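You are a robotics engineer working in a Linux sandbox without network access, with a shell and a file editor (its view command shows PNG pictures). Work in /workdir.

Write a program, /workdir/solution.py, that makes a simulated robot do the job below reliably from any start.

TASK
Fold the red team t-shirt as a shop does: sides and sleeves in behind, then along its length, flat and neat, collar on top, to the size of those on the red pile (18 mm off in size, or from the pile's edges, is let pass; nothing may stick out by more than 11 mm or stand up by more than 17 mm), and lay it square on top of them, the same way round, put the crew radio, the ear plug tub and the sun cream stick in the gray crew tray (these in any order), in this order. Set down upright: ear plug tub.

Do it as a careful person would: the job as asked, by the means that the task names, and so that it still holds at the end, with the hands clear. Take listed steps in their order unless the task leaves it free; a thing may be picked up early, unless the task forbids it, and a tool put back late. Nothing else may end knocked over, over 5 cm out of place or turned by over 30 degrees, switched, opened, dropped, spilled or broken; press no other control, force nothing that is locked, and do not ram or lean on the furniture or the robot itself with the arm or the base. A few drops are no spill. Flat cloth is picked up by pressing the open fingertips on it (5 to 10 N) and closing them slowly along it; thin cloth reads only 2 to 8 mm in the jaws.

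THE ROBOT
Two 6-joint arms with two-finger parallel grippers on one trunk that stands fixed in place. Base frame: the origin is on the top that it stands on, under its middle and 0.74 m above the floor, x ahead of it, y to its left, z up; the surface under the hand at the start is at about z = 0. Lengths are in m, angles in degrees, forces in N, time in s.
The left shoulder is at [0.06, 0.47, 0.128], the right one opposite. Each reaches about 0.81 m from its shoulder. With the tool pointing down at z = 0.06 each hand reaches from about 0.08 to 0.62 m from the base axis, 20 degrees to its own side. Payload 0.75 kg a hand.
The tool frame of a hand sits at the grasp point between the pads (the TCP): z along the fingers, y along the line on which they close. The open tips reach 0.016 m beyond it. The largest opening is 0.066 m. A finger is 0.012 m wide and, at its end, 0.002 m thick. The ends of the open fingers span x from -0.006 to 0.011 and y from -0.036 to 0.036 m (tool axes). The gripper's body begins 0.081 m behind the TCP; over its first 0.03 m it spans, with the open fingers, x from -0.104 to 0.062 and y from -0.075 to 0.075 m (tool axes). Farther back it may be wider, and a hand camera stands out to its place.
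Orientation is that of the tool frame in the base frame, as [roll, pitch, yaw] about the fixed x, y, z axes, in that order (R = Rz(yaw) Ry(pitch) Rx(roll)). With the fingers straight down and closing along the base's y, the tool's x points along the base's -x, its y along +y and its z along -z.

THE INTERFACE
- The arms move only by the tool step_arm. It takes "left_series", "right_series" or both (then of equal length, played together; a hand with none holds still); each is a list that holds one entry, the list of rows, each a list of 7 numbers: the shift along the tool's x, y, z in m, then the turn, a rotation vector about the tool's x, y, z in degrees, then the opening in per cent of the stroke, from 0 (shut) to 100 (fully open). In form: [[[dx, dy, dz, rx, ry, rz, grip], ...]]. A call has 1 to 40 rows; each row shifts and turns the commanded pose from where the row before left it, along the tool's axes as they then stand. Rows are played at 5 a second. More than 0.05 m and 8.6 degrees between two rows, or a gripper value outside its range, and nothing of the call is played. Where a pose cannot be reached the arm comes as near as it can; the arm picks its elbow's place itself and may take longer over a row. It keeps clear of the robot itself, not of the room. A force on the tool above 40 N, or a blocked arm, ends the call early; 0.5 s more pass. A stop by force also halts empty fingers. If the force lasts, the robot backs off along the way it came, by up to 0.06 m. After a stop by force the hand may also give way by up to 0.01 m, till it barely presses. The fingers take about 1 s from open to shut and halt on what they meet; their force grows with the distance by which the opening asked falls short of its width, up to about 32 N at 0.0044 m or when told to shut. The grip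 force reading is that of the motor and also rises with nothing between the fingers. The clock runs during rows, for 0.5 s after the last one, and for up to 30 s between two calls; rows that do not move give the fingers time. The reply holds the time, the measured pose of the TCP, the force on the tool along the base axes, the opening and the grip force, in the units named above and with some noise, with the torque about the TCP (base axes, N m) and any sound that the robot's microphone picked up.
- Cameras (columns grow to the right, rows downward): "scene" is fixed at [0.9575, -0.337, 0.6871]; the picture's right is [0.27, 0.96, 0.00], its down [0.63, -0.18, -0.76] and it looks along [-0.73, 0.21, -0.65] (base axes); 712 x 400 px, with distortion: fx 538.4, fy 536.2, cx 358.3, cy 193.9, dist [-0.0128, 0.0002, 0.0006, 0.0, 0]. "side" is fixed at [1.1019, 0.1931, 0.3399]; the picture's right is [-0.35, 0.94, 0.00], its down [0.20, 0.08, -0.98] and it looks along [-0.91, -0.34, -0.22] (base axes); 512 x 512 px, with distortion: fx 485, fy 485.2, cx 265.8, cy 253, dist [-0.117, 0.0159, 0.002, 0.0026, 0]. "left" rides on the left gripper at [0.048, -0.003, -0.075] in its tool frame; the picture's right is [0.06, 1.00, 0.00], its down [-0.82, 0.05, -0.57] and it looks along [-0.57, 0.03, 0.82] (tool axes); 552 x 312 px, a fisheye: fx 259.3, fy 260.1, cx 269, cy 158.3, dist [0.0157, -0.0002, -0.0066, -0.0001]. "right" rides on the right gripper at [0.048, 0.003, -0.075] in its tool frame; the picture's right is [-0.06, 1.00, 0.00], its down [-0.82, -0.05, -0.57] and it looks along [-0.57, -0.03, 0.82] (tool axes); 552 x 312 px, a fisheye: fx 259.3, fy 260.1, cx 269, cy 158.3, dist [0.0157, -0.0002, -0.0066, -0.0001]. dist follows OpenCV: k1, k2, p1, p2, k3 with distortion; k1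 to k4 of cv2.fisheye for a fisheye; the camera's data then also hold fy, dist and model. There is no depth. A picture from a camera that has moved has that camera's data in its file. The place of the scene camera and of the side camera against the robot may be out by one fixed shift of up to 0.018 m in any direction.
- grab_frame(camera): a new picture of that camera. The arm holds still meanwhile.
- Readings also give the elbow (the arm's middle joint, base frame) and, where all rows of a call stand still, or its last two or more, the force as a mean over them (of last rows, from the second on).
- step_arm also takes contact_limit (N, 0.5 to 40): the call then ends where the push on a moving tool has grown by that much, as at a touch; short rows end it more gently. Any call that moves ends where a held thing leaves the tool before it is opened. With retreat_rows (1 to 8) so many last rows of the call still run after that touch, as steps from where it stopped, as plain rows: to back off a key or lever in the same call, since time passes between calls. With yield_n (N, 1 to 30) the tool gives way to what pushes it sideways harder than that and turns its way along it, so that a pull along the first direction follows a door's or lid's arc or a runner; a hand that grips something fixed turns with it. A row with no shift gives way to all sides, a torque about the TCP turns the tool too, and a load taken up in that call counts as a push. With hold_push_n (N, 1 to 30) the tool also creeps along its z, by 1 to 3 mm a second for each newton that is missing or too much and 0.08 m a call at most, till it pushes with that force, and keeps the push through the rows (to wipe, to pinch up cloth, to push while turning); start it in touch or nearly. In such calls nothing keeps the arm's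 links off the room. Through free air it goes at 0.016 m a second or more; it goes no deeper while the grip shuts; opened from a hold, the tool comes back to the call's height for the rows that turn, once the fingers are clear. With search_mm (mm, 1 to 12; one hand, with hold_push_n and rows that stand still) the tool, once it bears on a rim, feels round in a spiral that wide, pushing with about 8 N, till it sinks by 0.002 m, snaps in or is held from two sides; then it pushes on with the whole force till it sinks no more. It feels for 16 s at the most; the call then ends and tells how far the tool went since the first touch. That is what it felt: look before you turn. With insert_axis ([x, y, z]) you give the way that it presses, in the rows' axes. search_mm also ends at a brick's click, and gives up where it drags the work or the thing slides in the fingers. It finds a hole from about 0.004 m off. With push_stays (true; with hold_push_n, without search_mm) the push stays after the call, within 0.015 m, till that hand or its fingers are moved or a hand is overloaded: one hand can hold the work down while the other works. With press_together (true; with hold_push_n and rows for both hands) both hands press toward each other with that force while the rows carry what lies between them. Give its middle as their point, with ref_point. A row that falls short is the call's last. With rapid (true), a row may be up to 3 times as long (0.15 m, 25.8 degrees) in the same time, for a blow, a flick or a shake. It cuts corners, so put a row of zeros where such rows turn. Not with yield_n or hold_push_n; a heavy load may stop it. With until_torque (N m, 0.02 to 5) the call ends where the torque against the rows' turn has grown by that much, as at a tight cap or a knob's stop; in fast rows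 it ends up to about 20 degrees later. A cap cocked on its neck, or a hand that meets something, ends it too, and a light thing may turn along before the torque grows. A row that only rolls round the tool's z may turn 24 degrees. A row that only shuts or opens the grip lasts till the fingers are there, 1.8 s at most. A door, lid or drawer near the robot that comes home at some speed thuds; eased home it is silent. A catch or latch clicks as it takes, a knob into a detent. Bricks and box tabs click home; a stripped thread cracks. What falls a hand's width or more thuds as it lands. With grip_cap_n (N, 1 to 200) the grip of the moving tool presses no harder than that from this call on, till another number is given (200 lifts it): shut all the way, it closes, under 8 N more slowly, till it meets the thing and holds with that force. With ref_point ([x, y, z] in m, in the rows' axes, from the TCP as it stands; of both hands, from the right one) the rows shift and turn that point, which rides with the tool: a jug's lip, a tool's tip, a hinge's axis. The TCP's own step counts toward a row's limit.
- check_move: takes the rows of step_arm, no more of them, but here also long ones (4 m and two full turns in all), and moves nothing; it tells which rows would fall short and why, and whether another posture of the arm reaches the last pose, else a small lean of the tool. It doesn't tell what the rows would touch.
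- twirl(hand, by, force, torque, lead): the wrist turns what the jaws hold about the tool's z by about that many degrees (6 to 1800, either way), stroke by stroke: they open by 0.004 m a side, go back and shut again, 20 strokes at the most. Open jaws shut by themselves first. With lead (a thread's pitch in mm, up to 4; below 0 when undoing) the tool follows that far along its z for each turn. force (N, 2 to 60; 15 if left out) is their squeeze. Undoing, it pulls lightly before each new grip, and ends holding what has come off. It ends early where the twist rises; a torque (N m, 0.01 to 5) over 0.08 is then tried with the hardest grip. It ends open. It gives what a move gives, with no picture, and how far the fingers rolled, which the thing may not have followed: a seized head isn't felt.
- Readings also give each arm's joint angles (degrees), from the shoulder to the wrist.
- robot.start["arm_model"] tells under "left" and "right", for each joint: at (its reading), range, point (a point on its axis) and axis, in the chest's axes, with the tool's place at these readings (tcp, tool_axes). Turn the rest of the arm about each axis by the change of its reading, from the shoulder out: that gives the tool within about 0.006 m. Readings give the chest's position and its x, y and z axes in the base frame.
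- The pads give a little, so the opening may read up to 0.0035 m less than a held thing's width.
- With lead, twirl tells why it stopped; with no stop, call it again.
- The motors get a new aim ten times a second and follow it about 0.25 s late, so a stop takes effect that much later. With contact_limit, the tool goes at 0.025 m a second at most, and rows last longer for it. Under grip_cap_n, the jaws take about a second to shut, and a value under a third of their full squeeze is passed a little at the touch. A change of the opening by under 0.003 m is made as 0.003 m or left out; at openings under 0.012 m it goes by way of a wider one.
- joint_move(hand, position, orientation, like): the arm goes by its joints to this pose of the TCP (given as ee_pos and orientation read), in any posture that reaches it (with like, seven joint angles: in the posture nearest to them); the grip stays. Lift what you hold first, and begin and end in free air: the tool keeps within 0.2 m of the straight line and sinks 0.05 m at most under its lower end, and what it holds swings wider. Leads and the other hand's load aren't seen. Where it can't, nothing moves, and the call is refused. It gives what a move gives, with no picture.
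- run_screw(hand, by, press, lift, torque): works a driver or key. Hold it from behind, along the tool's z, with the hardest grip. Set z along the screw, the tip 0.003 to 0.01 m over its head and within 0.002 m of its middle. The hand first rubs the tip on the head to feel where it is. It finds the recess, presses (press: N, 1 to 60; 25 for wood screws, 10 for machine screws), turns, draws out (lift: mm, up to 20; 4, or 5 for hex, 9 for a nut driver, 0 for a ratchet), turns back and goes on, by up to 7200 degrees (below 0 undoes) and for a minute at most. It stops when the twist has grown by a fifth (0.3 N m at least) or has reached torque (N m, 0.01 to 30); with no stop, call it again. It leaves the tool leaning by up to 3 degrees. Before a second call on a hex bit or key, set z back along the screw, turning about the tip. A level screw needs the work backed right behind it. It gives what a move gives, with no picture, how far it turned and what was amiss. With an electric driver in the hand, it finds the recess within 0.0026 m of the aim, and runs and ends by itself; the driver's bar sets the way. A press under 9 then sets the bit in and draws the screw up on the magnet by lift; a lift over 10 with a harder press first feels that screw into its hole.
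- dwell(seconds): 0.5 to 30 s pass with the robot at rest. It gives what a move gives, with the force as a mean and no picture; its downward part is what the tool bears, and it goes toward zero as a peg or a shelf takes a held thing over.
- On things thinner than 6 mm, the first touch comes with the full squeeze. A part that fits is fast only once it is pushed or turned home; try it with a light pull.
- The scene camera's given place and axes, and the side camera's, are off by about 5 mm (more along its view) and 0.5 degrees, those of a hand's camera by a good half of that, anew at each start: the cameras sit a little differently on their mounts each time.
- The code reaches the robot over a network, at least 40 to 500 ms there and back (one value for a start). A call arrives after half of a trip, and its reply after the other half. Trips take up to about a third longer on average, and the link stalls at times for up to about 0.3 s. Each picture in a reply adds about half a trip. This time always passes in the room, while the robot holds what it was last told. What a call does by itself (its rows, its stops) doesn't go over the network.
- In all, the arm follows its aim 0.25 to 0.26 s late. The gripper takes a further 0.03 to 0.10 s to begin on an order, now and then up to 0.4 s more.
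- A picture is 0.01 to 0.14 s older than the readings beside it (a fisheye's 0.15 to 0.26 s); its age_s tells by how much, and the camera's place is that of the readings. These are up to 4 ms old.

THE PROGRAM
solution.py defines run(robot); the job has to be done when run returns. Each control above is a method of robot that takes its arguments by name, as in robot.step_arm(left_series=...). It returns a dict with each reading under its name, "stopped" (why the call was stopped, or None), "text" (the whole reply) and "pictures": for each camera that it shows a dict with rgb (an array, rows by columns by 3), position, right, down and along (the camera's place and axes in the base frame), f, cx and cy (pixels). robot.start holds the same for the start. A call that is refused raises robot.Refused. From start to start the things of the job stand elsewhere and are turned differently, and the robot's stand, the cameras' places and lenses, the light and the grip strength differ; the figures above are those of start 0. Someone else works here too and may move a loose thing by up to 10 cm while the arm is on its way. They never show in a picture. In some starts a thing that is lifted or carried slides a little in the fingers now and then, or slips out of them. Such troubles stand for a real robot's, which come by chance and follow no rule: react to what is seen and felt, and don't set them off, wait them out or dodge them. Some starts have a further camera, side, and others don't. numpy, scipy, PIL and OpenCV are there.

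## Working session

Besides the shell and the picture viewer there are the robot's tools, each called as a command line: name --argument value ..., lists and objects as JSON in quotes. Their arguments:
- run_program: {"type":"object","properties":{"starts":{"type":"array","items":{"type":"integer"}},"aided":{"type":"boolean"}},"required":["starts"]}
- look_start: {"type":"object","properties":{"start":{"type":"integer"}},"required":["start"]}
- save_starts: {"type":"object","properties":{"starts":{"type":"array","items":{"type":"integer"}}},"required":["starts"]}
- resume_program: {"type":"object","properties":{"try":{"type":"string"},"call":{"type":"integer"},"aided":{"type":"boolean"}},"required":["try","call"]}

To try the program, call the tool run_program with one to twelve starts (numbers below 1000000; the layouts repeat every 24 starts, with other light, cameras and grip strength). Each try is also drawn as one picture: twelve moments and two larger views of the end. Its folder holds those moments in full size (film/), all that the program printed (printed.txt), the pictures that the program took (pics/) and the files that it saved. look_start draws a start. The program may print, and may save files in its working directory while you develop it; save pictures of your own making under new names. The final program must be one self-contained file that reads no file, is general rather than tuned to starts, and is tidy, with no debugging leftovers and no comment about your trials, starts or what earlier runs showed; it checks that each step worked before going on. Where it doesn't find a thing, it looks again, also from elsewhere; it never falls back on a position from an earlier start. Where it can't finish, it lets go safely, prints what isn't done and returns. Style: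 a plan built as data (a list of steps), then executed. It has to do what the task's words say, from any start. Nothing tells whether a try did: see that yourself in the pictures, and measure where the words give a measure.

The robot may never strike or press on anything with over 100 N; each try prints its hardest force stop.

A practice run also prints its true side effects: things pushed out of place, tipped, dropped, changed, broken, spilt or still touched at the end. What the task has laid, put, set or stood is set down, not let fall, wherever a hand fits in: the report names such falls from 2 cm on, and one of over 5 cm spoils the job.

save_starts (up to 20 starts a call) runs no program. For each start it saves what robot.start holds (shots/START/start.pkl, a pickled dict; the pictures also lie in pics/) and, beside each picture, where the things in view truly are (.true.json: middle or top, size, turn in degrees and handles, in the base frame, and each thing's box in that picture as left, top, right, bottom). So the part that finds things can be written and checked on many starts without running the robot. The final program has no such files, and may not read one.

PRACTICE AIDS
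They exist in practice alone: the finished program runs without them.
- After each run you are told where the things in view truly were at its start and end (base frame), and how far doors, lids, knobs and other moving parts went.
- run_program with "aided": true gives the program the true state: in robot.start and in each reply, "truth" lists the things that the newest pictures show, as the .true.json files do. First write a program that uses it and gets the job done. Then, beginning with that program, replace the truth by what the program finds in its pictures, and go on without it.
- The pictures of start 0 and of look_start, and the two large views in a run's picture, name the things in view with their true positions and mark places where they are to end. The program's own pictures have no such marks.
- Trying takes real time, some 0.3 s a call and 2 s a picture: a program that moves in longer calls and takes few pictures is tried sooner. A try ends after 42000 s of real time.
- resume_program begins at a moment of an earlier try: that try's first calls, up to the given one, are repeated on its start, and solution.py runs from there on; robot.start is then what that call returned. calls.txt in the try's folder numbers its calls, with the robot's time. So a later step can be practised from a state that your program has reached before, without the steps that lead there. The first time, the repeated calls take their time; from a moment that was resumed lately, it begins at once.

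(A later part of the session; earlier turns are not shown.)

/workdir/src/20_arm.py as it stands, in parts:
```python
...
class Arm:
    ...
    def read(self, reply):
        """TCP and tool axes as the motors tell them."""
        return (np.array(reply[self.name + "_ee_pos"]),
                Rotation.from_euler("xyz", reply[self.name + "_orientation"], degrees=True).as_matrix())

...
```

run_program --starts '[412,413,414,415,416,417,418,419,420,421,422,423]'

```text
start 412: the program ran to its end; ended at 134 s after 103 calls; force stops 0; side effects: none; picture: runs/130_start412/film.png
truly, at the start (base frame, m): red team t-shirt middle [0.321, 0.05, 0.002], its own corners (two of the hem, then the upper outer ends) [[0.581, -0.132, 0.002], [0.581, 0.232, 0.003], [0.194, 0.324, 0.003], [0.194, -0.224, 0.003]], the middle of its top edge [0.097, 0.05, 0.002], 100% lying open; crew radio middle [0.504, -0.226, 0.015], turned 84.0 degrees; gray crew tray top [0.335, -0.35, 0.004], turned 90.0 degrees; ear plug tub middle [0.504, -0.359, 0.023], turned 110.0 degrees; sun cream stick middle [0.48, -0.448, 0.035], turned 98.0 degrees; folded team t-shirt middle [0.397, 0.485, 0.031], turned 78.0 degrees; folded team t-shirt middle [0.399, 0.486, 0.01], turned 75.0 degrees; gray crew tray middle [0.335, -0.35, 0.015], turned 90.0 degrees
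truly, at the end (base frame, m): red team t-shirt middle [0.321, 0.05, 0.002], its own corners (two of the hem, then the upper outer ends) [[0.581, -0.132, 0.002], [0.581, 0.232, 0.003], [0.194, 0.324, 0.003], [0.194, -0.224, 0.003]], the middle of its top edge [0.097, 0.05, 0.002], 100% lying open; crew radio middle [0.318, -0.316, 0.019], turned 90.0 degrees; gray crew tray top [0.335, -0.35, 0.004], turned 90.0 degrees; ear plug tub middle [0.377, -0.392, 0.027], turned 151.0 degrees; sun cream stick middle [0.288, -0.397, 0.039], turned 108.0 degrees; gray crew tray middle [0.335, -0.35, 0.015], turned 90.0 degrees; folded team t-shirt middle [0.397, 0.485, 0.031], turned 78.0 degrees; folded team t-shirt middle [0.399, 0.486, 0.01], turned 75.0 degrees

start 413: the program ran to its end; ended at 174 s after 103 calls; force stops 0; side effects: none; picture: runs/130_start413/film.png
truly, at the start (base frame, m): red team t-shirt middle [0.321, 0.05, 0.002], its own corners (two of the hem, then the upper outer ends) [[0.581, -0.132, 0.002], [0.581, 0.232, 0.003], [0.194, 0.324, 0.003], [0.194, -0.224, 0.003]], the middle of its top edge [0.097, 0.05, 0.002], 100% lying open; crew radio middle [0.503, -0.244, 0.015], turned 109.0 degrees; gray crew tray top [0.335, -0.35, 0.004], turned 90.0 degrees; ear plug tub middle [0.556, -0.337, 0.023], turned 82.0 degrees; sun cream stick middle [0.512, -0.41, 0.035], turned 86.0 degrees; gray crew tray middle [0.335, -0.35, 0.015], turned 90.0 degrees
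truly, at the end (base frame, m): red team t-shirt middle [0.321, 0.05, 0.002], its own corners (two of the hem, then the upper outer ends) [[0.581, -0.132, 0.002], [0.581, 0.232, 0.003], [0.194, 0.324, 0.003], [0.194, -0.224, 0.003]], the middle of its top edge [0.097, 0.05, 0.002], 100% lying open; crew radio middle [0.322, -0.321, 0.019], turned 90.0 degrees; gray crew tray top [0.335, -0.35, 0.004], turned 90.0 degrees; ear plug tub middle [0.377, -0.395, 0.027], turned 122.0 degrees; sun cream stick middle [0.29, -0.4, 0.039], turned 96.0 degrees; folded team t-shirt middle [0.386, 0.475, 0.031], turned 94.0 degrees; gray crew tray middle [0.335, -0.35, 0.015], turned 90.0 degrees; folded team t-shirt middle [0.386, 0.469, 0.01], turned 92.0 degrees

start 414: the program ran to its end; ended at 144 s after 103 calls; force stops 0; side effects: none; picture: runs/130_start414/film.png
truly, at the start (base frame, m): red team t-shirt middle [0.321, 0.05, 0.002], its own corners (two of the hem, then the upper outer ends) [[0.581, -0.132, 0.002], [0.581, 0.232, 0.003], [0.194, 0.324, 0.003], [0.194, -0.224, 0.003]], the middle of its top edge [0.097, 0.05, 0.002], 100% lying open; crew radio middle [0.505, -0.224, 0.015], turned 74.0 degrees; gray crew tray top [0.335, -0.35, 0.004], turned 90.0 degrees; ear plug tub middle [0.508, -0.324, 0.023], turned 78.0 degrees; sun cream stick middle [0.516, -0.421, 0.035], turned 109.0 degrees; gray crew tray middle [0.335, -0.35, 0.015], turned 90.0 degrees
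truly, at the end (base frame, m): red team t-shirt middle [0.321, 0.05, 0.002], its own corners (two of the hem, then the upper outer ends) [[0.581, -0.132, 0.002], [0.581, 0.232, 0.003], [0.194, 0.324, 0.003], [0.194, -0.224, 0.003]], the middle of its top edge [0.097, 0.05, 0.002], 100% lying open; crew radio middle [0.318, -0.32, 0.019], turned 90.0 degrees; gray crew tray top [0.335, -0.35, 0.004], turned 90.0 degrees; ear plug tub middle [0.376, -0.396, 0.027], turned 118.0 degrees; sun cream stick middle [0.287, -0.4, 0.039], turned 119.0 degrees; folded team t-shirt middle [0.322, 0.493, 0.031], turned 117.0 degrees; folded team t-shirt middle [0.325, 0.491, 0.01], turned 115.0 degrees; gray crew tray middle [0.335, -0.35, 0.015], turned 90.0 degrees

start 415: the program ran to its end; ended at 158 s after 103 calls; force stops 0; side effects: none; picture: runs/130_start415/film.png
truly, at the start (base frame, m): red team t-shirt middle [0.371, 0.05, 0.002], its own corners (two of the hem, then the upper outer ends) [[0.631, -0.132, 0.002], [0.631, 0.232, 0.003], [0.244, 0.324, 0.003], [0.244, -0.224, 0.003]], the middle of its top edge [0.147, 0.05, 0.002], 100% lying open; crew radio middle [0.572, -0.248, 0.015], turned 88.0 degrees; gray crew tray top [0.385, -0.35, 0.004], turned 90.0 degrees; ear plug tub middle [0.521, -0.332, 0.023], turned 91.0 degrees; sun cream stick middle [0.578, -0.406, 0.035], turned 102.0 degrees; folded team t-shirt middle [0.373, 0.471, 0.031], turned 110.0 degrees; folded team t-shirt middle [0.375, 0.464, 0.01], turned 108.0 degrees; gray crew tray middle [0.385, -0.35, 0.015], turned 90.0 degrees
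truly, at the end (base frame, m): red team t-shirt middle [0.371, 0.05, 0.002], its own corners (two of the hem, then the upper outer ends) [[0.631, -0.132, 0.002], [0.631, 0.232, 0.003], [0.244, 0.324, 0.003], [0.244, -0.224, 0.003]], the middle of its top edge [0.147, 0.05, 0.002], 100% lying open; crew radio middle [0.369, -0.317, 0.019], turned 90.0 degrees; gray crew tray top [0.385, -0.35, 0.004], turned 90.0 degrees; ear plug tub middle [0.426, -0.393, 0.027], turned 131.0 degrees; sun cream stick middle [0.336, -0.4, 0.039], turned 112.0 degrees; folded team t-shirt middle [0.373, 0.471, 0.031], turned 110.0 degrees; folded team t-shirt middle [0.375, 0.464, 0.01], turned 108.0 degrees; gray crew tray middle [0.385, -0.35, 0.015], turned 90.0 degrees

start 416: the program ran to its end; ended at 175 s after 103 calls; force stops 0; side effects: none; picture: runs/130_start416/film.png
truly, at the start (base frame, m): red team t-shirt middle [0.321, 0.05, 0.002], its own corners (two of the hem, then the upper outer ends) [[0.581, -0.132, 0.002], [0.581, 0.232, 0.003], [0.194, 0.324, 0.003], [0.194, -0.224, 0.003]], the middle of its top edge [0.097, 0.05, 0.002], 100% lying open; crew radio middle [0.502, -0.259, 0.015], turned 82.0 degrees; gray crew tray top [0.335, -0.35, 0.004], turned 90.0 degrees; ear plug tub middle [0.541, -0.353, 0.023], turned 69.0 degrees; sun cream stick middle [0.482, -0.428, 0.035], turned 88.0 degrees; folded team t-shirt middle [0.359, 0.476, 0.031], turned 70.0 degrees; folded team t-shirt middle [0.36, 0.47, 0.01], turned 67.0 degrees; gray crew tray middle [0.335, -0.35, 0.015], turned 90.0 degrees
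truly, at the end (base frame, m): red team t-shirt middle [0.321, 0.05, 0.002], its own corners (two of the hem, then the upper outer ends) [[0.581, -0.132, 0.002], [0.581, 0.232, 0.003], [0.194, 0.324, 0.003], [0.194, -0.224, 0.003]], the middle of its top edge [0.097, 0.05, 0.002], 100% lying open; crew radio middle [0.318, -0.32, 0.019], turned 90.0 degrees; gray crew tray top [0.335, -0.35, 0.004], turned 90.0 degrees; ear plug tub middle [0.379, -0.396, 0.027], turned 29.0 degrees; sun cream stick middle [0.289, -0.401, 0.039], turned 98.0 degrees; folded team t-shirt middle [0.359, 0.476, 0.031], turned 70.0 degrees; folded team t-shirt middle [0.36, 0.47, 0.01], turned 67.0 degrees; gray crew tray middle [0.335, -0.35, 0.015], turned 90.0 degrees

start 417: the program ran to its end; ended at 139 s after 103 calls; force stops 0; side effects: none; picture: runs/130_start417/film.png
truly, at the start (base frame, m): red team t-shirt middle [0.371, 0.1, 0.002], its own corners (two of the hem, then the upper outer ends) [[0.631, -0.082, 0.002], [0.631, 0.282, 0.003], [0.244, 0.374, 0.003], [0.244, -0.174, 0.003]], the middle of its top edge [0.147, 0.1, 0.002], 100% lying open; crew radio middle [0.572, -0.193, 0.015], turned 92.0 degrees; gray crew tray top [0.385, -0.3, 0.004], turned 90.0 degrees; ear plug tub middle [0.528, -0.337, 0.023], turned 80.0 degrees; sun cream stick middle [0.548, -0.406, 0.035], turned 70.0 degrees; gray crew tray middle [0.385, -0.3, 0.015], turned 90.0 degrees
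truly, at the end (base frame, m): red team t-shirt middle [0.371, 0.1, 0.002], its own corners (two of the hem, then the upper outer ends) [[0.631, -0.082, 0.002], [0.631, 0.282, 0.003], [0.244, 0.374, 0.003], [0.244, -0.174, 0.003]], the middle of its top edge [0.147, 0.1, 0.002], 100% lying open; crew radio middle [0.367, -0.269, 0.019], turned 90.0 degrees; gray crew tray top [0.385, -0.3, 0.004], turned 90.0 degrees; ear plug tub middle [0.423, -0.345, 0.027], turned 70.0 degrees; sun cream stick middle [0.336, -0.348, 0.039], turned 101.0 degrees; folded team t-shirt middle [0.359, 0.529, 0.031], turned 73.0 degrees; gray crew tray middle [0.385, -0.3, 0.015], turned 90.0 degrees; folded team t-shirt middle [0.36, 0.527, 0.01], turned 71.0 degrees

start 418: the program ran to its end; ended at 179 s after 103 calls; force stops 0; side effects: none; picture: runs/130_start418/film.png
truly, at the start (base frame, m): red team t-shirt middle [0.321, 0.05, 0.002], its own corners (two of the hem, then the upper outer ends) [[0.581, -0.132, 0.002], [0.581, 0.232, 0.003], [0.194, 0.324, 0.003], [0.194, -0.224, 0.003]], the middle of its top edge [0.097, 0.05, 0.002], 100% lying open; crew radio middle [0.517, -0.218, 0.015], turned 97.0 degrees; gray crew tray top [0.335, -0.35, 0.004], turned 90.0 degrees; ear plug tub middle [0.475, -0.324, 0.023], turned 108.0 degrees; sun cream stick middle [0.548, -0.419, 0.035], turned 105.0 degrees; folded team t-shirt middle [0.397, 0.475, 0.031], turned 108.0 degrees; folded team t-shirt middle [0.399, 0.465, 0.01], turned 105.0 degrees; gray crew tray middle [0.335, -0.35, 0.015], turned 90.0 degrees
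truly, at the end (base frame, m): red team t-shirt middle [0.321, 0.05, 0.002], its own corners (two of the hem, then the upper outer ends) [[0.581, -0.132, 0.002], [0.581, 0.232, 0.003], [0.194, 0.324, 0.003], [0.194, -0.224, 0.003]], the middle of its top edge [0.097, 0.05, 0.002], 100% lying open; crew radio middle [0.32, -0.319, 0.019], turned 91.0 degrees; gray crew tray top [0.335, -0.35, 0.004], turned 90.0 degrees; ear plug tub middle [0.377, -0.395, 0.027], turned 97.0 degrees; sun cream stick middle [0.289, -0.397, 0.039], turned 115.0 degrees; gray crew tray middle [0.335, -0.35, 0.015], turned 90.0 degrees; folded team t-shirt middle [0.397, 0.475, 0.031], turned 108.0 degrees; folded team t-shirt middle [0.399, 0.465, 0.01], turned 105.0 degrees

start 419: the program ran to its end; ended at 141 s after 103 calls; force stops 0; side effects: none; picture: runs/130_start419/film.png
truly, at the start (base frame, m): red team t-shirt middle [0.321, 0.1, 0.002], its own corners (two of the hem, then the upper outer ends) [[0.581, -0.082, 0.002], [0.581, 0.282, 0.003], [0.194, 0.374, 0.003], [0.194, -0.174, 0.003]], the middle of its top edge [0.097, 0.1, 0.002], 100% lying open; crew radio middle [0.523, -0.219, 0.015], turned 91.0 degrees; gray crew tray top [0.335, -0.3, 0.004], turned 90.0 degrees; ear plug tub middle [0.53, -0.288, 0.023], turned 92.0 degrees; sun cream stick middle [0.504, -0.351, 0.035], turned 94.0 degrees; gray crew tray middle [0.335, -0.3, 0.015], turned 90.0 degrees
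truly, at the end (base frame, m): red team t-shirt middle [0.321, 0.1, 0.002], its own corners (two of the hem, then the upper outer ends) [[0.581, -0.082, 0.002], [0.581, 0.282, 0.003], [0.194, 0.374, 0.003], [0.194, -0.174, 0.003]], the middle of its top edge [0.097, 0.1, 0.002], 100% lying open; crew radio middle [0.319, -0.267, 0.019], turned 90.0 degrees; gray crew tray top [0.335, -0.3, 0.004], turned 90.0 degrees; ear plug tub middle [0.374, -0.342, 0.027], turned 82.0 degrees; sun cream stick middle [0.29, -0.347, 0.039], turned 95.0 degrees; gray crew tray middle [0.335, -0.3, 0.015], turned 90.0 degrees; folded team t-shirt middle [0.417, 0.494, 0.031], turned 96.0 degrees; folded team t-shirt middle [0.416, 0.487, 0.01], turned 93.0 degrees

start 420: the program ran to its end; ended at 145 s after 103 calls; force stops 0; side effects: none; picture: runs/130_start420/film.png
truly, at the start (base frame, m): red team t-shirt middle [0.321, 0.05, 0.002], its own corners (two of the hem, then the upper outer ends) [[0.581, -0.132, 0.002], [0.581, 0.232, 0.003], [0.194, 0.324, 0.003], [0.194, -0.224, 0.003]], the middle of its top edge [0.097, 0.05, 0.002], 100% lying open; crew radio middle [0.506, -0.24, 0.015], turned 97.0 degrees; gray crew tray top [0.335, -0.35, 0.004], turned 90.0 degrees; ear plug tub middle [0.471, -0.339, 0.023], turned 81.0 degrees; sun cream stick middle [0.522, -0.433, 0.035], turned 108.0 degrees; folded team t-shirt middle [0.402, 0.454, 0.031], turned 88.0 degrees; folded team t-shirt middle [0.404, 0.453, 0.01], turned 85.0 degrees; gray crew tray middle [0.335, -0.35, 0.015], turned 90.0 degrees
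truly, at the end (base frame, m): red team t-shirt middle [0.321, 0.05, 0.002], its own corners (two of the hem, then the upper outer ends) [[0.581, -0.132, 0.002], [0.581, 0.232, 0.003], [0.194, 0.324, 0.003], [0.194, -0.224, 0.003]], the middle of its top edge [0.097, 0.05, 0.002], 100% lying open; crew radio middle [0.319, -0.319, 0.019], turned 90.0 degrees; gray crew tray top [0.335, -0.35, 0.004], turned 90.0 degrees; ear plug tub middle [0.376, -0.395, 0.027], turned 122.0 degrees; sun cream stick middle [0.288, -0.398, 0.039], turned 119.0 degrees; folded team t-shirt middle [0.402, 0.454, 0.031], turned 88.0 degrees; gray crew tray middle [0.335, -0.35, 0.015], turned 90.0 degrees; folded team t-shirt middle [0.404, 0.453, 0.01], turned 85.0 degrees

start 421: the program ran to its end; ended at 143 s after 103 calls; force stops 0; side effects: none; picture: runs/130_start421/film.png
truly, at the start (base frame, m): red team t-shirt middle [0.371, 0.05, 0.002], its own corners (two of the hem, then the upper outer ends) [[0.631, -0.132, 0.002], [0.631, 0.232, 0.003], [0.244, 0.324, 0.003], [0.244, -0.224, 0.003]], the middle of its top edge [0.147, 0.05, 0.002], 100% lying open; crew radio middle [0.547, -0.202, 0.015], turned 97.0 degrees; gray crew tray top [0.385, -0.35, 0.004], turned 90.0 degrees; ear plug tub middle [0.565, -0.281, 0.023], turned 67.0 degrees; sun cream stick middle [0.557, -0.417, 0.035], turned 105.0 degrees; folded team t-shirt middle [0.477, 0.426, 0.031], turned 87.0 degrees; folded team t-shirt middle [0.479, 0.426, 0.01], turned 84.0 degrees; gray crew tray middle [0.385, -0.35, 0.015], turned 90.0 degrees
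truly, at the end (base frame, m): red team t-shirt middle [0.371, 0.05, 0.002], its own corners (two of the hem, then the upper outer ends) [[0.631, -0.132, 0.002], [0.631, 0.232, 0.003], [0.244, 0.324, 0.003], [0.244, -0.224, 0.003]], the middle of its top edge [0.147, 0.05, 0.002], 100% lying open; crew radio middle [0.367, -0.318, 0.019], turned 90.0 degrees; gray crew tray top [0.385, -0.35, 0.004], turned 90.0 degrees; ear plug tub middle [0.424, -0.394, 0.027], turned 8.0 degrees; sun cream stick middle [0.339, -0.397, 0.039], turned 115.0 degrees; gray crew tray middle [0.385, -0.35, 0.015], turned 90.0 degrees; folded team t-shirt middle [0.477, 0.426, 0.031], turned 87.0 degrees; folded team t-shirt middle [0.479, 0.426, 0.01], turned 84.0 degrees

start 422: the program ran to its end; ended at 193 s after 108 calls; force stops 0; side effects: none; picture: runs/130_start422/film.png
truly, at the start (base frame, m): red team t-shirt middle [0.321, 0.0, 0.002], its own corners (two of the hem, then the upper outer ends) [[0.581, -0.182, 0.002], [0.581, 0.182, 0.003], [0.194, 0.274, 0.003], [0.194, -0.274, 0.003]], the middle of its top edge [0.097, 0.0, 0.002], 100% lying open; crew radio middle [0.389, -0.239, 0.015], turned 91.0 degrees; gray crew tray top [0.335, -0.4, 0.004], turned 90.0 degrees; ear plug tub middle [0.55, -0.398, 0.023], turned 118.0 degrees; sun cream stick middle [0.525, -0.329, 0.035], turned 122.0 degrees; folded team t-shirt middle [0.361, 0.419, 0.031], turned 107.0 degrees; folded team t-shirt middle [0.363, 0.41, 0.01], turned 105.0 degrees; gray crew tray middle [0.335, -0.4, 0.015], turned 90.0 degrees
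truly, at the end (base frame, m): red team t-shirt middle [0.321, 0.0, 0.002], its own corners (two of the hem, then the upper outer ends) [[0.581, -0.182, 0.002], [0.581, 0.182, 0.003], [0.194, 0.274, 0.003], [0.194, -0.274, 0.003]], the middle of its top edge [0.097, 0.0, 0.002], 100% lying open; crew radio middle [0.32, -0.37, 0.019], turned 91.0 degrees; gray crew tray top [0.335, -0.4, 0.004], turned 90.0 degrees; ear plug tub middle [0.377, -0.446, 0.027], turned 159.0 degrees; sun cream stick middle [0.29, -0.451, 0.039], turned 165.0 degrees; folded team t-shirt middle [0.361, 0.419, 0.031], turned 107.0 degrees; folded team t-shirt middle [0.363, 0.41, 0.01], turned 105.0 degrees; gray crew tray middle [0.335, -0.4, 0.015], turned 90.0 degrees

start 423: the program ran to its end; ended at 165 s after 108 calls; force stops 0; side effects: none; picture: runs/130_start423/film.png
truly, at the start (base frame, m): red team t-shirt middle [0.371, 0.05, 0.002], its own corners (two of the hem, then the upper outer ends) [[0.631, -0.132, 0.002], [0.631, 0.232, 0.003], [0.244, 0.324, 0.003], [0.244, -0.224, 0.003]], the middle of its top edge [0.147, 0.05, 0.002], 100% lying open; crew radio middle [0.566, -0.198, 0.015], turned 71.0 degrees; gray crew tray top [0.385, -0.35, 0.004], turned 90.0 degrees; ear plug tub middle [0.586, -0.372, 0.023], turned 115.0 degrees; sun cream stick middle [0.516, -0.395, 0.035], turned 90.0 degrees; gray crew tray middle [0.385, -0.35, 0.015], turned 90.0 degrees
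truly, at the end (base frame, m): red team t-shirt middle [0.371, 0.05, 0.002], its own corners (two of the hem, then the upper outer ends) [[0.631, -0.132, 0.002], [0.631, 0.232, 0.003], [0.244, 0.324, 0.003], [0.244, -0.224, 0.003]], the middle of its top edge [0.147, 0.05, 0.002], 100% lying open; crew radio middle [0.366, -0.321, 0.019], turned 91.0 degrees; gray crew tray top [0.385, -0.35, 0.004], turned 90.0 degrees; ear plug tub middle [0.426, -0.396, 0.027], turned 104.0 degrees; sun cream stick middle [0.338, -0.4, 0.039], turned 100.0 degrees; folded team t-shirt middle [0.414, 0.472, 0.031], turned 95.0 degrees; gray crew tray middle [0.385, -0.35, 0.015], turned 90.0 degrees; folded team t-shirt middle [0.414, 0.466, 0.01], turned 92.0 degrees
```

run_program --starts '[424,425,426,427,428,429,430,431,432,433,434,435]'

```text
start 424: the program ran to its end; ended at 158 s after 109 calls; force stops 0; side effects: none; picture: runs/131_start424/film.png
truly, at the start (base frame, m): red team t-shirt middle [0.321, 0.05, 0.002], its own corners (two of the hem, then the upper outer ends) [[0.581, -0.132, 0.002], [0.581, 0.232, 0.003], [0.194, 0.324, 0.003], [0.194, -0.224, 0.003]], the middle of its top edge [0.097, 0.05, 0.002], 100% lying open; crew radio middle [0.372, -0.196, 0.015], turned 69.0 degrees; gray crew tray top [0.335, -0.35, 0.004], turned 90.0 degrees; ear plug tub middle [0.492, -0.316, 0.023], turned 80.0 degrees; sun cream stick middle [0.476, -0.453, 0.035], turned 111.0 degrees; folded team t-shirt middle [0.38, 0.485, 0.031], turned 73.0 degrees; folded team t-shirt middle [0.381, 0.481, 0.01], turned 70.0 degrees; gray crew tray middle [0.335, -0.35, 0.015], turned 90.0 degrees
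truly, at the end (base frame, m): red team t-shirt middle [0.321, 0.05, 0.002], its own corners (two of the hem, then the upper outer ends) [[0.581, -0.132, 0.002], [0.581, 0.232, 0.003], [0.194, 0.324, 0.003], [0.194, -0.224, 0.003]], the middle of its top edge [0.097, 0.05, 0.002], 100% lying open; crew radio middle [0.322, -0.319, 0.019], turned 89.0 degrees; gray crew tray top [0.335, -0.35, 0.004], turned 90.0 degrees; ear plug tub middle [0.377, -0.396, 0.027], turned 70.0 degrees; sun cream stick middle [0.29, -0.4, 0.039], turned 131.0 degrees; folded team t-shirt middle [0.38, 0.485, 0.031], turned 73.0 degrees; gray crew tray middle [0.335, -0.35, 0.015], turned 90.0 degrees; folded team t-shirt middle [0.381, 0.481, 0.01], turned 70.0 degrees

start 425: the program ran to its end; ended at 160 s after 111 calls; force stops 0; side effects: none; picture: runs/131_start425/film.png
truly, at the start (base frame, m): red team t-shirt middle [0.321, 0.05, 0.002], its own corners (two of the hem, then the upper outer ends) [[0.581, -0.132, 0.002], [0.581, 0.232, 0.003], [0.194, 0.324, 0.003], [0.194, -0.224, 0.003]], the middle of its top edge [0.097, 0.05, 0.002], 100% lying open; crew radio middle [0.422, -0.208, 0.015], turned 80.0 degrees; gray crew tray top [0.335, -0.35, 0.004], turned 90.0 degrees; ear plug tub middle [0.53, -0.242, 0.023], turned 66.0 degrees; sun cream stick middle [0.476, -0.404, 0.035], turned 100.0 degrees; gray crew tray middle [0.335, -0.35, 0.015], turned 90.0 degrees
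truly, at the end (base frame, m): red team t-shirt middle [0.321, 0.05, 0.002], its own corners (two of the hem, then the upper outer ends) [[0.581, -0.132, 0.002], [0.581, 0.232, 0.003], [0.194, 0.324, 0.003], [0.194, -0.224, 0.003]], the middle of its top edge [0.097, 0.05, 0.002], 100% lying open; crew radio middle [0.319, -0.318, 0.019], turned 90.0 degrees; gray crew tray top [0.335, -0.35, 0.004], turned 90.0 degrees; ear plug tub middle [0.376, -0.395, 0.027], turned 106.0 degrees; sun cream stick middle [0.289, -0.398, 0.039], turned 113.0 degrees; folded team t-shirt middle [0.35, 0.502, 0.031], turned 109.0 degrees; gray crew tray middle [0.335, -0.35, 0.015], turned 90.0 degrees; folded team t-shirt middle [0.352, 0.493, 0.01], turned 106.0 degrees

start 426: the program ran to its end; ended at 134 s after 103 calls; force stops 0; side effects: none; picture: runs/131_start426/film.png
truly, at the start (base frame, m): red team t-shirt middle [0.321, 0.0, 0.002], its own corners (two of the hem, then the upper outer ends) [[0.581, -0.182, 0.002], [0.581, 0.182, 0.003], [0.194, 0.274, 0.003], [0.194, -0.274, 0.003]], the middle of its top edge [0.097, 0.0, 0.002], 100% lying open; crew radio middle [0.463, -0.238, 0.015], turned 105.0 degrees; gray crew tray top [0.335, -0.4, 0.004], turned 90.0 degrees; ear plug tub middle [0.528, -0.411, 0.023], turned 65.0 degrees; sun cream stick middle [0.464, -0.324, 0.035], turned 81.0 degrees; gray crew tray middle [0.335, -0.4, 0.015], turned 90.0 degrees
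truly, at the end (base frame, m): red team t-shirt middle [0.321, 0.0, 0.002], its own corners (two of the hem, then the upper outer ends) [[0.581, -0.182, 0.002], [0.581, 0.182, 0.003], [0.194, 0.274, 0.003], [0.194, -0.274, 0.003]], the middle of its top edge [0.097, 0.0, 0.002], 100% lying open; crew radio middle [0.32, -0.369, 0.019], turned 91.0 degrees; gray crew tray top [0.335, -0.4, 0.004], turned 90.0 degrees; ear plug tub middle [0.377, -0.446, 0.027], turned 106.0 degrees; sun cream stick middle [0.291, -0.45, 0.039], turned 51.0 degrees; folded team t-shirt middle [0.405, 0.422, 0.031], turned 77.0 degrees; folded team t-shirt middle [0.407, 0.423, 0.01], turned 74.0 degrees; gray crew tray middle [0.335, -0.4, 0.015], turned 90.0 degrees

start 427: the program ran to its end; ended at 161 s after 103 calls; force stops 0; side effects: none; picture: runs/131_start427/film.png
truly, at the start (base frame, m): red team t-shirt middle [0.371, 0.05, 0.002], its own corners (two of the hem, then the upper outer ends) [[0.631, -0.132, 0.002], [0.631, 0.232, 0.003], [0.244, 0.324, 0.003], [0.244, -0.224, 0.003]], the middle of its top edge [0.147, 0.05, 0.002], 100% lying open; crew radio middle [0.562, -0.198, 0.015], turned 100.0 degrees; gray crew tray top [0.385, -0.35, 0.004], turned 90.0 degrees; ear plug tub middle [0.589, -0.319, 0.023], turned 123.0 degrees; sun cream stick middle [0.559, -0.413, 0.035], turned 108.0 degrees; folded team t-shirt middle [0.381, 0.474, 0.031], turned 97.0 degrees; folded team t-shirt middle [0.38, 0.466, 0.01], turned 94.0 degrees; gray crew tray middle [0.385, -0.35, 0.015], turned 90.0 degrees
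truly, at the end (base frame, m): red team t-shirt middle [0.371, 0.05, 0.002], its own corners (two of the hem, then the upper outer ends) [[0.631, -0.132, 0.002], [0.631, 0.232, 0.003], [0.244, 0.324, 0.003], [0.244, -0.224, 0.003]], the middle of its top edge [0.147, 0.05, 0.002], 100% lying open; crew radio middle [0.368, -0.318, 0.019], turned 90.0 degrees; gray crew tray top [0.385, -0.35, 0.004], turned 90.0 degrees; ear plug tub middle [0.424, -0.393, 0.027], turned 164.0 degrees; sun cream stick middle [0.339, -0.397, 0.039], turned 118.0 degrees; folded team t-shirt middle [0.381, 0.474, 0.031], turned 97.0 degrees; folded team t-shirt middle [0.38, 0.466, 0.01], turned 94.0 degrees; gray crew tray middle [0.385, -0.35, 0.015], turned 90.0 degrees

start 428: the program ran to its end; ended at 147 s after 108 calls; force stops 0; side effects: none; picture: runs/131_start428/film.png
truly, at the start (base frame, m): red team t-shirt middle [0.321, 0.1, 0.002], its own corners (two of the hem, then the upper outer ends) [[0.581, -0.082, 0.002], [0.581, 0.282, 0.003], [0.194, 0.374, 0.003], [0.194, -0.174, 0.003]], the middle of its top edge [0.097, 0.1, 0.002], 100% lying open; crew radio middle [0.508, -0.21, 0.015], turned 91.0 degrees; gray crew tray top [0.335, -0.3, 0.004], turned 90.0 degrees; ear plug tub middle [0.491, -0.293, 0.023], turned 87.0 degrees; sun cream stick middle [0.391, -0.425, 0.035], turned 86.0 degrees; folded team t-shirt middle [0.329, 0.533, 0.031], turned 114.0 degrees; gray crew tray middle [0.335, -0.3, 0.015], turned 90.0 degrees; folded team t-shirt middle [0.332, 0.529, 0.01], turned 111.0 degrees
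truly, at the end (base frame, m): red team t-shirt middle [0.321, 0.1, 0.002], its own corners (two of the hem, then the upper outer ends) [[0.581, -0.082, 0.002], [0.581, 0.282, 0.003], [0.194, 0.374, 0.003], [0.194, -0.174, 0.003]], the middle of its top edge [0.097, 0.1, 0.002], 100% lying open; crew radio middle [0.321, -0.267, 0.019], turned 90.0 degrees; gray crew tray top [0.335, -0.3, 0.004], turned 90.0 degrees; ear plug tub middle [0.376, -0.344, 0.027], turned 97.0 degrees; sun cream stick middle [0.287, -0.348, 0.039], turned 26.0 degrees; folded team t-shirt middle [0.329, 0.533, 0.031], turned 114.0 degrees; gray crew tray middle [0.335, -0.3, 0.015], turned 90.0 degrees; folded team t-shirt middle [0.332, 0.529, 0.01], turned 111.0 degrees

start 429: the program ran to its end; ended at 143 s after 103 calls; force stops 0; side effects: none; picture: runs/131_start429/film.png
truly, at the start (base frame, m): red team t-shirt middle [0.321, 0.05, 0.002], its own corners (two of the hem, then the upper outer ends) [[0.581, -0.132, 0.002], [0.581, 0.232, 0.003], [0.194, 0.324, 0.003], [0.194, -0.224, 0.003]], the middle of its top edge [0.097, 0.05, 0.002], 100% lying open; crew radio middle [0.514, -0.242, 0.015], turned 125.0 degrees; gray crew tray top [0.335, -0.35, 0.004], turned 90.0 degrees; ear plug tub middle [0.507, -0.368, 0.023], turned 59.0 degrees; sun cream stick middle [0.541, -0.437, 0.035], turned 115.0 degrees; folded team t-shirt middle [0.412, 0.478, 0.031], turned 103.0 degrees; folded team t-shirt middle [0.413, 0.468, 0.01], turned 100.0 degrees; gray crew tray middle [0.335, -0.35, 0.015], turned 90.0 degrees
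truly, at the end (base frame, m): red team t-shirt middle [0.321, 0.05, 0.002], its own corners (two of the hem, then the upper outer ends) [[0.581, -0.132, 0.002], [0.581, 0.232, 0.003], [0.194, 0.324, 0.003], [0.194, -0.224, 0.003]], the middle of its top edge [0.097, 0.05, 0.002], 100% lying open; crew radio middle [0.319, -0.319, 0.019], turned 90.0 degrees; gray crew tray top [0.335, -0.35, 0.004], turned 90.0 degrees; ear plug tub middle [0.377, -0.394, 0.027], turned 49.0 degrees; sun cream stick middle [0.29, -0.398, 0.039], turned 145.0 degrees; gray crew tray middle [0.335, -0.35, 0.015], turned 90.0 degrees; folded team t-shirt middle [0.412, 0.478, 0.031], turned 103.0 degrees; folded team t-shirt middle [0.413, 0.468, 0.01], turned 100.0 degrees

start 430: the program ran to its end; ended at 151 s after 108 calls; force stops 0; side effects: none; picture: runs/131_start430/film.png
truly, at the start (base frame, m): red team t-shirt middle [0.371, 0.05, 0.002], its own corners (two of the hem, then the upper outer ends) [[0.631, -0.132, 0.002], [0.631, 0.232, 0.003], [0.244, 0.324, 0.003], [0.244, -0.224, 0.003]], the middle of its top edge [0.147, 0.05, 0.002], 100% lying open; crew radio middle [0.521, -0.218, 0.015], turned 91.0 degrees; gray crew tray top [0.385, -0.35, 0.004], turned 90.0 degrees; ear plug tub middle [0.531, -0.315, 0.023], turned 84.0 degrees; sun cream stick middle [0.542, -0.429, 0.035], turned 81.0 degrees; gray crew tray middle [0.385, -0.35, 0.015], turned 90.0 degrees
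truly, at the end (base frame, m): red team t-shirt middle [0.371, 0.05, 0.002], its own corners (two of the hem, then the upper outer ends) [[0.631, -0.132, 0.002], [0.631, 0.232, 0.003], [0.244, 0.324, 0.003], [0.244, -0.224, 0.003]], the middle of its top edge [0.147, 0.05, 0.002], 100% lying open; crew radio middle [0.369, -0.319, 0.019], turned 90.0 degrees; gray crew tray top [0.385, -0.35, 0.004], turned 90.0 degrees; ear plug tub middle [0.426, -0.395, 0.027], turned 105.0 degrees; sun cream stick middle [0.341, -0.398, 0.039], turned 91.0 degrees; folded team t-shirt middle [0.382, 0.471, 0.031], turned 103.0 degrees; folded team t-shirt middle [0.383, 0.462, 0.01], turned 100.0 degrees; gray crew tray middle [0.385, -0.35, 0.015], turned 90.0 degrees

start 431: the program ran to its end; ended at 144 s after 103 calls; force stops 0; side effects: none; picture: runs/131_start431/film.png
truly, at the start (base frame, m): red team t-shirt middle [0.371, 0.1, 0.002], its own corners (two of the hem, then the upper outer ends) [[0.631, -0.082, 0.002], [0.631, 0.282, 0.003], [0.244, 0.374, 0.003], [0.244, -0.174, 0.003]], the middle of its top edge [0.147, 0.1, 0.002], 100% lying open; crew radio middle [0.563, -0.211, 0.015], turned 76.0 degrees; gray crew tray top [0.385, -0.3, 0.004], turned 90.0 degrees; ear plug tub middle [0.532, -0.333, 0.023], turned 113.0 degrees; sun cream stick middle [0.547, -0.407, 0.035], turned 64.0 degrees; gray crew tray middle [0.385, -0.3, 0.015], turned 90.0 degrees
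truly, at the end (base frame, m): red team t-shirt middle [0.371, 0.1, 0.002], its own corners (two of the hem, then the upper outer ends) [[0.631, -0.082, 0.002], [0.631, 0.282, 0.003], [0.244, 0.374, 0.003], [0.244, -0.174, 0.003]], the middle of its top edge [0.147, 0.1, 0.002], 100% lying open; crew radio middle [0.367, -0.269, 0.019], turned 90.0 degrees; gray crew tray top [0.385, -0.3, 0.004], turned 90.0 degrees; ear plug tub middle [0.424, -0.344, 0.027], turned 102.0 degrees; sun cream stick middle [0.339, -0.349, 0.039], turned 33.0 degrees; gray crew tray middle [0.385, -0.3, 0.015], turned 90.0 degrees; folded team t-shirt middle [0.429, 0.519, 0.031], turned 105.0 degrees; folded team t-shirt middle [0.43, 0.51, 0.01], turned 102.0 degrees

start 432: the program ran to its end; ended at 154 s after 103 calls; force stops 0; side effects: none; picture: runs/131_start432/film.png
truly, at the start (base frame, m): red team t-shirt middle [0.321, 0.1, 0.002], its own corners (two of the hem, then the upper outer ends) [[0.581, -0.082, 0.002], [0.581, 0.282, 0.003], [0.194, 0.374, 0.003], [0.194, -0.174, 0.003]], the middle of its top edge [0.097, 0.1, 0.002], 100% lying open; crew radio middle [0.506, -0.208, 0.015], turned 96.0 degrees; gray crew tray top [0.335, -0.3, 0.004], turned 90.0 degrees; ear plug tub middle [0.49, -0.286, 0.023], turned 103.0 degrees; sun cream stick middle [0.475, -0.392, 0.035], turned 111.0 degrees; gray crew tray middle [0.335, -0.3, 0.015], turned 90.0 degrees
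truly, at the end (base frame, m): red team t-shirt middle [0.321, 0.1, 0.002], its own corners (two of the hem, then the upper outer ends) [[0.581, -0.082, 0.002], [0.581, 0.282, 0.003], [0.194, 0.374, 0.003], [0.194, -0.174, 0.003]], the middle of its top edge [0.097, 0.1, 0.002], 100% lying open; crew radio middle [0.32, -0.267, 0.019], turned 90.0 degrees; gray crew tray top [0.335, -0.3, 0.004], turned 90.0 degrees; ear plug tub middle [0.376, -0.343, 0.027], turned 62.0 degrees; sun cream stick middle [0.29, -0.346, 0.039], turned 121.0 degrees; gray crew tray middle [0.335, -0.3, 0.015], turned 90.0 degrees; folded team t-shirt middle [0.342, 0.545, 0.031], turned 118.0 degrees; folded team t-shirt middle [0.346, 0.542, 0.01], turned 116.0 degrees

start 433: the program ran to its end; ended at 139 s after 106 calls; force stops 0; side effects: none; picture: runs/131_start433/film.png
truly, at the start (base frame, m): red team t-shirt middle [0.321, 0.05, 0.002], its own corners (two of the hem, then the upper outer ends) [[0.581, -0.132, 0.002], [0.581, 0.232, 0.003], [0.194, 0.324, 0.003], [0.194, -0.224, 0.003]], the middle of its top edge [0.097, 0.05, 0.002], 100% lying open; crew radio middle [0.417, -0.208, 0.015], turned 77.0 degrees; gray crew tray top [0.335, -0.35, 0.004], turned 90.0 degrees; ear plug tub middle [0.501, -0.335, 0.023], turned 73.0 degrees; sun cream stick middle [0.539, -0.415, 0.035], turned 76.0 degrees; gray crew tray middle [0.335, -0.35, 0.015], turned 90.0 degrees
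truly, at the end (base frame, m): red team t-shirt middle [0.321, 0.05, 0.002], its own corners (two of the hem, then the upper outer ends) [[0.581, -0.132, 0.002], [0.581, 0.232, 0.003], [0.194, 0.324, 0.003], [0.194, -0.224, 0.003]], the middle of its top edge [0.097, 0.05, 0.002], 100% lying open; crew radio middle [0.32, -0.319, 0.019], turned 91.0 degrees; gray crew tray top [0.335, -0.35, 0.004], turned 90.0 degrees; ear plug tub middle [0.378, -0.395, 0.027], turned 113.0 degrees; sun cream stick middle [0.292, -0.399, 0.039], turned 96.0 degrees; folded team t-shirt middle [0.359, 0.49, 0.031], turned 91.0 degrees; gray crew tray middle [0.335, -0.35, 0.015], turned 90.0 degrees; folded team t-shirt middle [0.362, 0.486, 0.01], turned 89.0 degrees

start 434: the program ran to its end; ended at 147 s after 103 calls; force stops 0; side effects: none; picture: runs/131_start434/film.png
truly, at the start (base frame, m): red team t-shirt middle [0.321, 0.0, 0.002], its own corners (two of the hem, then the upper outer ends) [[0.581, -0.182, 0.002], [0.581, 0.182, 0.003], [0.194, 0.274, 0.003], [0.194, -0.274, 0.003]], the middle of its top edge [0.097, 0.0, 0.002], 100% lying open; crew radio middle [0.384, -0.236, 0.015], turned 80.0 degrees; gray crew tray top [0.335, -0.4, 0.004], turned 90.0 degrees; ear plug tub middle [0.477, -0.397, 0.023], turned 66.0 degrees; sun cream stick middle [0.53, -0.316, 0.035], turned 85.0 degrees; folded team t-shirt middle [0.406, 0.4, 0.031], turned 89.0 degrees; gray crew tray middle [0.335, -0.4, 0.015], turned 90.0 degrees; folded team t-shirt middle [0.409, 0.398, 0.01], turned 87.0 degrees
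truly, at the end (base frame, m): red team t-shirt middle [0.321, 0.0, 0.002], its own corners (two of the hem, then the upper outer ends) [[0.581, -0.182, 0.002], [0.581, 0.182, 0.003], [0.194, 0.274, 0.003], [0.194, -0.274, 0.003]], the middle of its top edge [0.097, 0.0, 0.002], 100% lying open; crew radio middle [0.319, -0.367, 0.019], turned 90.0 degrees; gray crew tray top [0.335, -0.4, 0.004], turned 90.0 degrees; ear plug tub middle [0.375, -0.441, 0.027], turned 107.0 degrees; sun cream stick middle [0.288, -0.446, 0.039], turned 95.0 degrees; folded team t-shirt middle [0.406, 0.4, 0.031], turned 89.0 degrees; folded team t-shirt middle [0.409, 0.398, 0.01], turned 87.0 degrees; gray crew tray middle [0.335, -0.4, 0.015], turned 90.0 degrees

start 435: the program ran to its end; ended at 181 s after 106 calls; force stops 0; side effects: none; picture: runs/131_start435/film.png
truly, at the start (base frame, m): red team t-shirt middle [0.321, 0.1, 0.002], its own corners (two of the hem, then the upper outer ends) [[0.581, -0.082, 0.002], [0.581, 0.282, 0.003], [0.194, 0.374, 0.003], [0.194, -0.174, 0.003]], the middle of its top edge [0.097, 0.1, 0.002], 100% lying open; crew radio middle [0.499, -0.222, 0.015], turned 85.0 degrees; gray crew tray top [0.335, -0.3, 0.004], turned 90.0 degrees; ear plug tub middle [0.527, -0.3, 0.023], turned 117.0 degrees; sun cream stick middle [0.49, -0.369, 0.035], turned 118.0 degrees; folded team t-shirt middle [0.407, 0.472, 0.031], turned 89.0 degrees; folded team t-shirt middle [0.41, 0.47, 0.01], turned 86.0 degrees; gray crew tray middle [0.335, -0.3, 0.015], turned 90.0 degrees
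truly, at the end (base frame, m): red team t-shirt middle [0.321, 0.1, 0.002], its own corners (two of the hem, then the upper outer ends) [[0.581, -0.082, 0.002], [0.581, 0.282, 0.003], [0.194, 0.374, 0.003], [0.194, -0.174, 0.003]], the middle of its top edge [0.097, 0.1, 0.002], 100% lying open; crew radio middle [0.319, -0.267, 0.019], turned 90.0 degrees; gray crew tray top [0.335, -0.3, 0.004], turned 90.0 degrees; ear plug tub middle [0.374, -0.342, 0.027], turned 56.0 degrees; sun cream stick middle [0.288, -0.348, 0.039], turned 125.0 degrees; folded team t-shirt middle [0.407, 0.472, 0.031], turned 89.0 degrees; gray crew tray middle [0.335, -0.3, 0.015], turned 90.0 degrees; folded team t-shirt middle [0.41, 0.47, 0.01], turned 86.0 degrees
```

```bash
cd /workdir; for s in 130_start422 130_start423 131_start424 131_start425 131_start428 131_start430; do echo -n "$s: "; python3 - <<EOF
import re
L=open('/workdir/runs/$s/log.txt').read().split('\n'); step=None; o=[]
for l in L:
    if l.startswith('=='): step={'stick':'sun','tub':'ear','radio':'crew'}.get(l.split()[1]); o.append('|')
    elif step and l.startswith('   spot '+step): o.append(re.search(r'(\(-?\d+,-?\d+|None)',l)[0].strip('(')+('L' if 'LYING' in l else ''))
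print(' '.join(o))
EOF
done
```

```text
130_start422: | | 528,-327 528,-326 527,-326 292,-455 | 553,-396 553,-395 None 553,-395 380,-446 | 404,-236 406,-236 403,-236 337,-368 | |
130_start423: | | 519,-399 519,-397 518,-396 341,-403 | 588,-375 588,-374 None 589,-374 429,-400 | 583,-207 583,-206 580,-204 383,-323 | |
131_start424: | | 474,-457 529,-397 529,-397 528,-397 286,-404 | 490,-319 490,-318 489,-318 374,-400 | 401,-199L 383,-202 383,-202 381,-201 334,-322 | |
131_start425: | | 484,-400 483,-398 482,-398 293,-395 | 538,-234 535,-236 None 535,-236 382,-391 | 444,-215L 439,-206 440,-206 438,-206 339,-314 | |
131_start428: | | 394,-427 393,-423 393,-424 289,-347 | 494,-293 494,-291 None 494,-291 380,-344 | 525,-209 525,-208 522,-207 339,-266 | |
131_start430: | | 541,-430 541,-428 541,-427 340,-399 | 529,-316 529,-314 None 529,-314 424,-396 | 536,-217 535,-216 532,-216 383,-319 | |
```

```bash
cd /workdir && cat src/[0-9]*.py > solution.py && python3 -m py_compile solution.py && cp solution.py dev/final_132.py && cp -r src src_old12 && diff dev/final_125.py solution.py | grep '^>' | cut -c1-150 | head -70; python3 -m pyflakes solution.py 2>&1 | head -3
```

```text
> Thing = namedtuple("Thing", "name colour force slot shapes")
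> def block(length, width, height):
>     """Its shapes, flat and on its narrow side."""
>     return [Shape([solid(rounded_box(length / 2, across / 2, 0.006), 0.002, up - 0.003)], False, 0.005)
>             for across, up in ((width, height), (height, width))]
> 
> 
> STICK = Thing("sun cream stick", ORANGE, 12, (-0.045, -0.048), capped_cylinder(0.017, 0.018, 0.054, 0.07, 0.022))
> TUB = Thing("ear plug tub", BLUE, 12, (0.042, -0.044), capped_cylinder(0.0205, 0.021, 0.032, 0.045, 0.012))
> RADIO = Thing("crew radio", YELLOW, 25, (0, 0.032), block(0.09, 0.052, 0.03))
> def width_of(place):
>     return np.ptp(place.shape.solids[0][:, 1])
> 
> 
> def same_place(place, other, distance):
>     return place.shape is other.shape and np.linalg.norm(place.frame.at(0, 0) - other.frame.at(0, 0)) < distance
> 
> 
> def survey_views(rig):
>     """Views from one place after another. The scene camera sees the side that is turned away from the hand."""
>         yield from look_from(rig, {"right": Pose(np.array([x, y, z]), tool_axes(yaw, lean), STROKE)})
>     yield rig.look("scene")
> 
> 
> def survey(job, sought):
>     """Look till the tray and the sought thing have been seen, and give its place. None if it has been lost from view."""
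>     before, job.tray, found = job.tray, None, {}
>     for view in survey_views(job.rig):
>             place = spot_thing(view, thing)
>             if place:
>                 job.places[thing.name] = found[thing.name] = place
>         if job.tray and sought.name in found:
>             break
>     if not (job.tray and sought.name in job.places):
>         raise Failed(f"the {sought.name if job.tray else 'tray'} is not to be seen")
>     return found.get(sought.name)
>             + [(footprint(place), top_of(place) + TRAY_FLOOR) for name, place in job.places.items() if name != thing.name])
>             if same_place(place, expected, 0.015):
>     del job.places[thing.name]
> def check_hold(job, thing):
>     if not -0.007 < job.rig.width("right") - width_of(job.places[thing.name]) < 0.005:
> def take(job, thing, grip):
>     """Go down round the thing and grip it. Unless a last look from just over it shows it in its place, look again first."""
>     rig, expected = job.rig, job.places[thing.name]
>     over = [grip._replace(tip=np.r_[grip.tip[:2], z]) for z in (HOVER_Z, top_of(expected) + 0.014)]
>     rig.move({"right": over}, speed=0.1, rest=2)
>     place = spot_thing(rig.look("right"), thing)
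>     if not (place and same_place(place, expected, 0.008)):
>         rig.move({"right": over[:1]}, speed=0.1)
>         if not same_place(look_closely(job, thing), expected, 0.005):
>             raise Failed("it has been moved")
>         rig.move({"right": over}, speed=0.1)
>     rig.move({"right": [grip]}, speed=0.06, rest=1)
>     check_hold(job, thing)
>     check_hold(job, thing)
>     height = 0.016 + max([TRAY_HEIGHT] + [top for points, top in obstacles(job, thing) if gap(way, points) < width_of(place) / 2 + 0.014])
>     take(job, thing, grip(place.frame, floor, yaw, STROKE))
>     check_hold(job, thing)
>     job.places[thing.name] = place._replace(frame=spot)
>     take(job, thing, grip(first, top_of(place) / 2, STROKE))
>     check_hold(job, thing)
>         return place and in_tray(job, place) and not tipped(thing, place)
python3.13: No module named pyflakes
```

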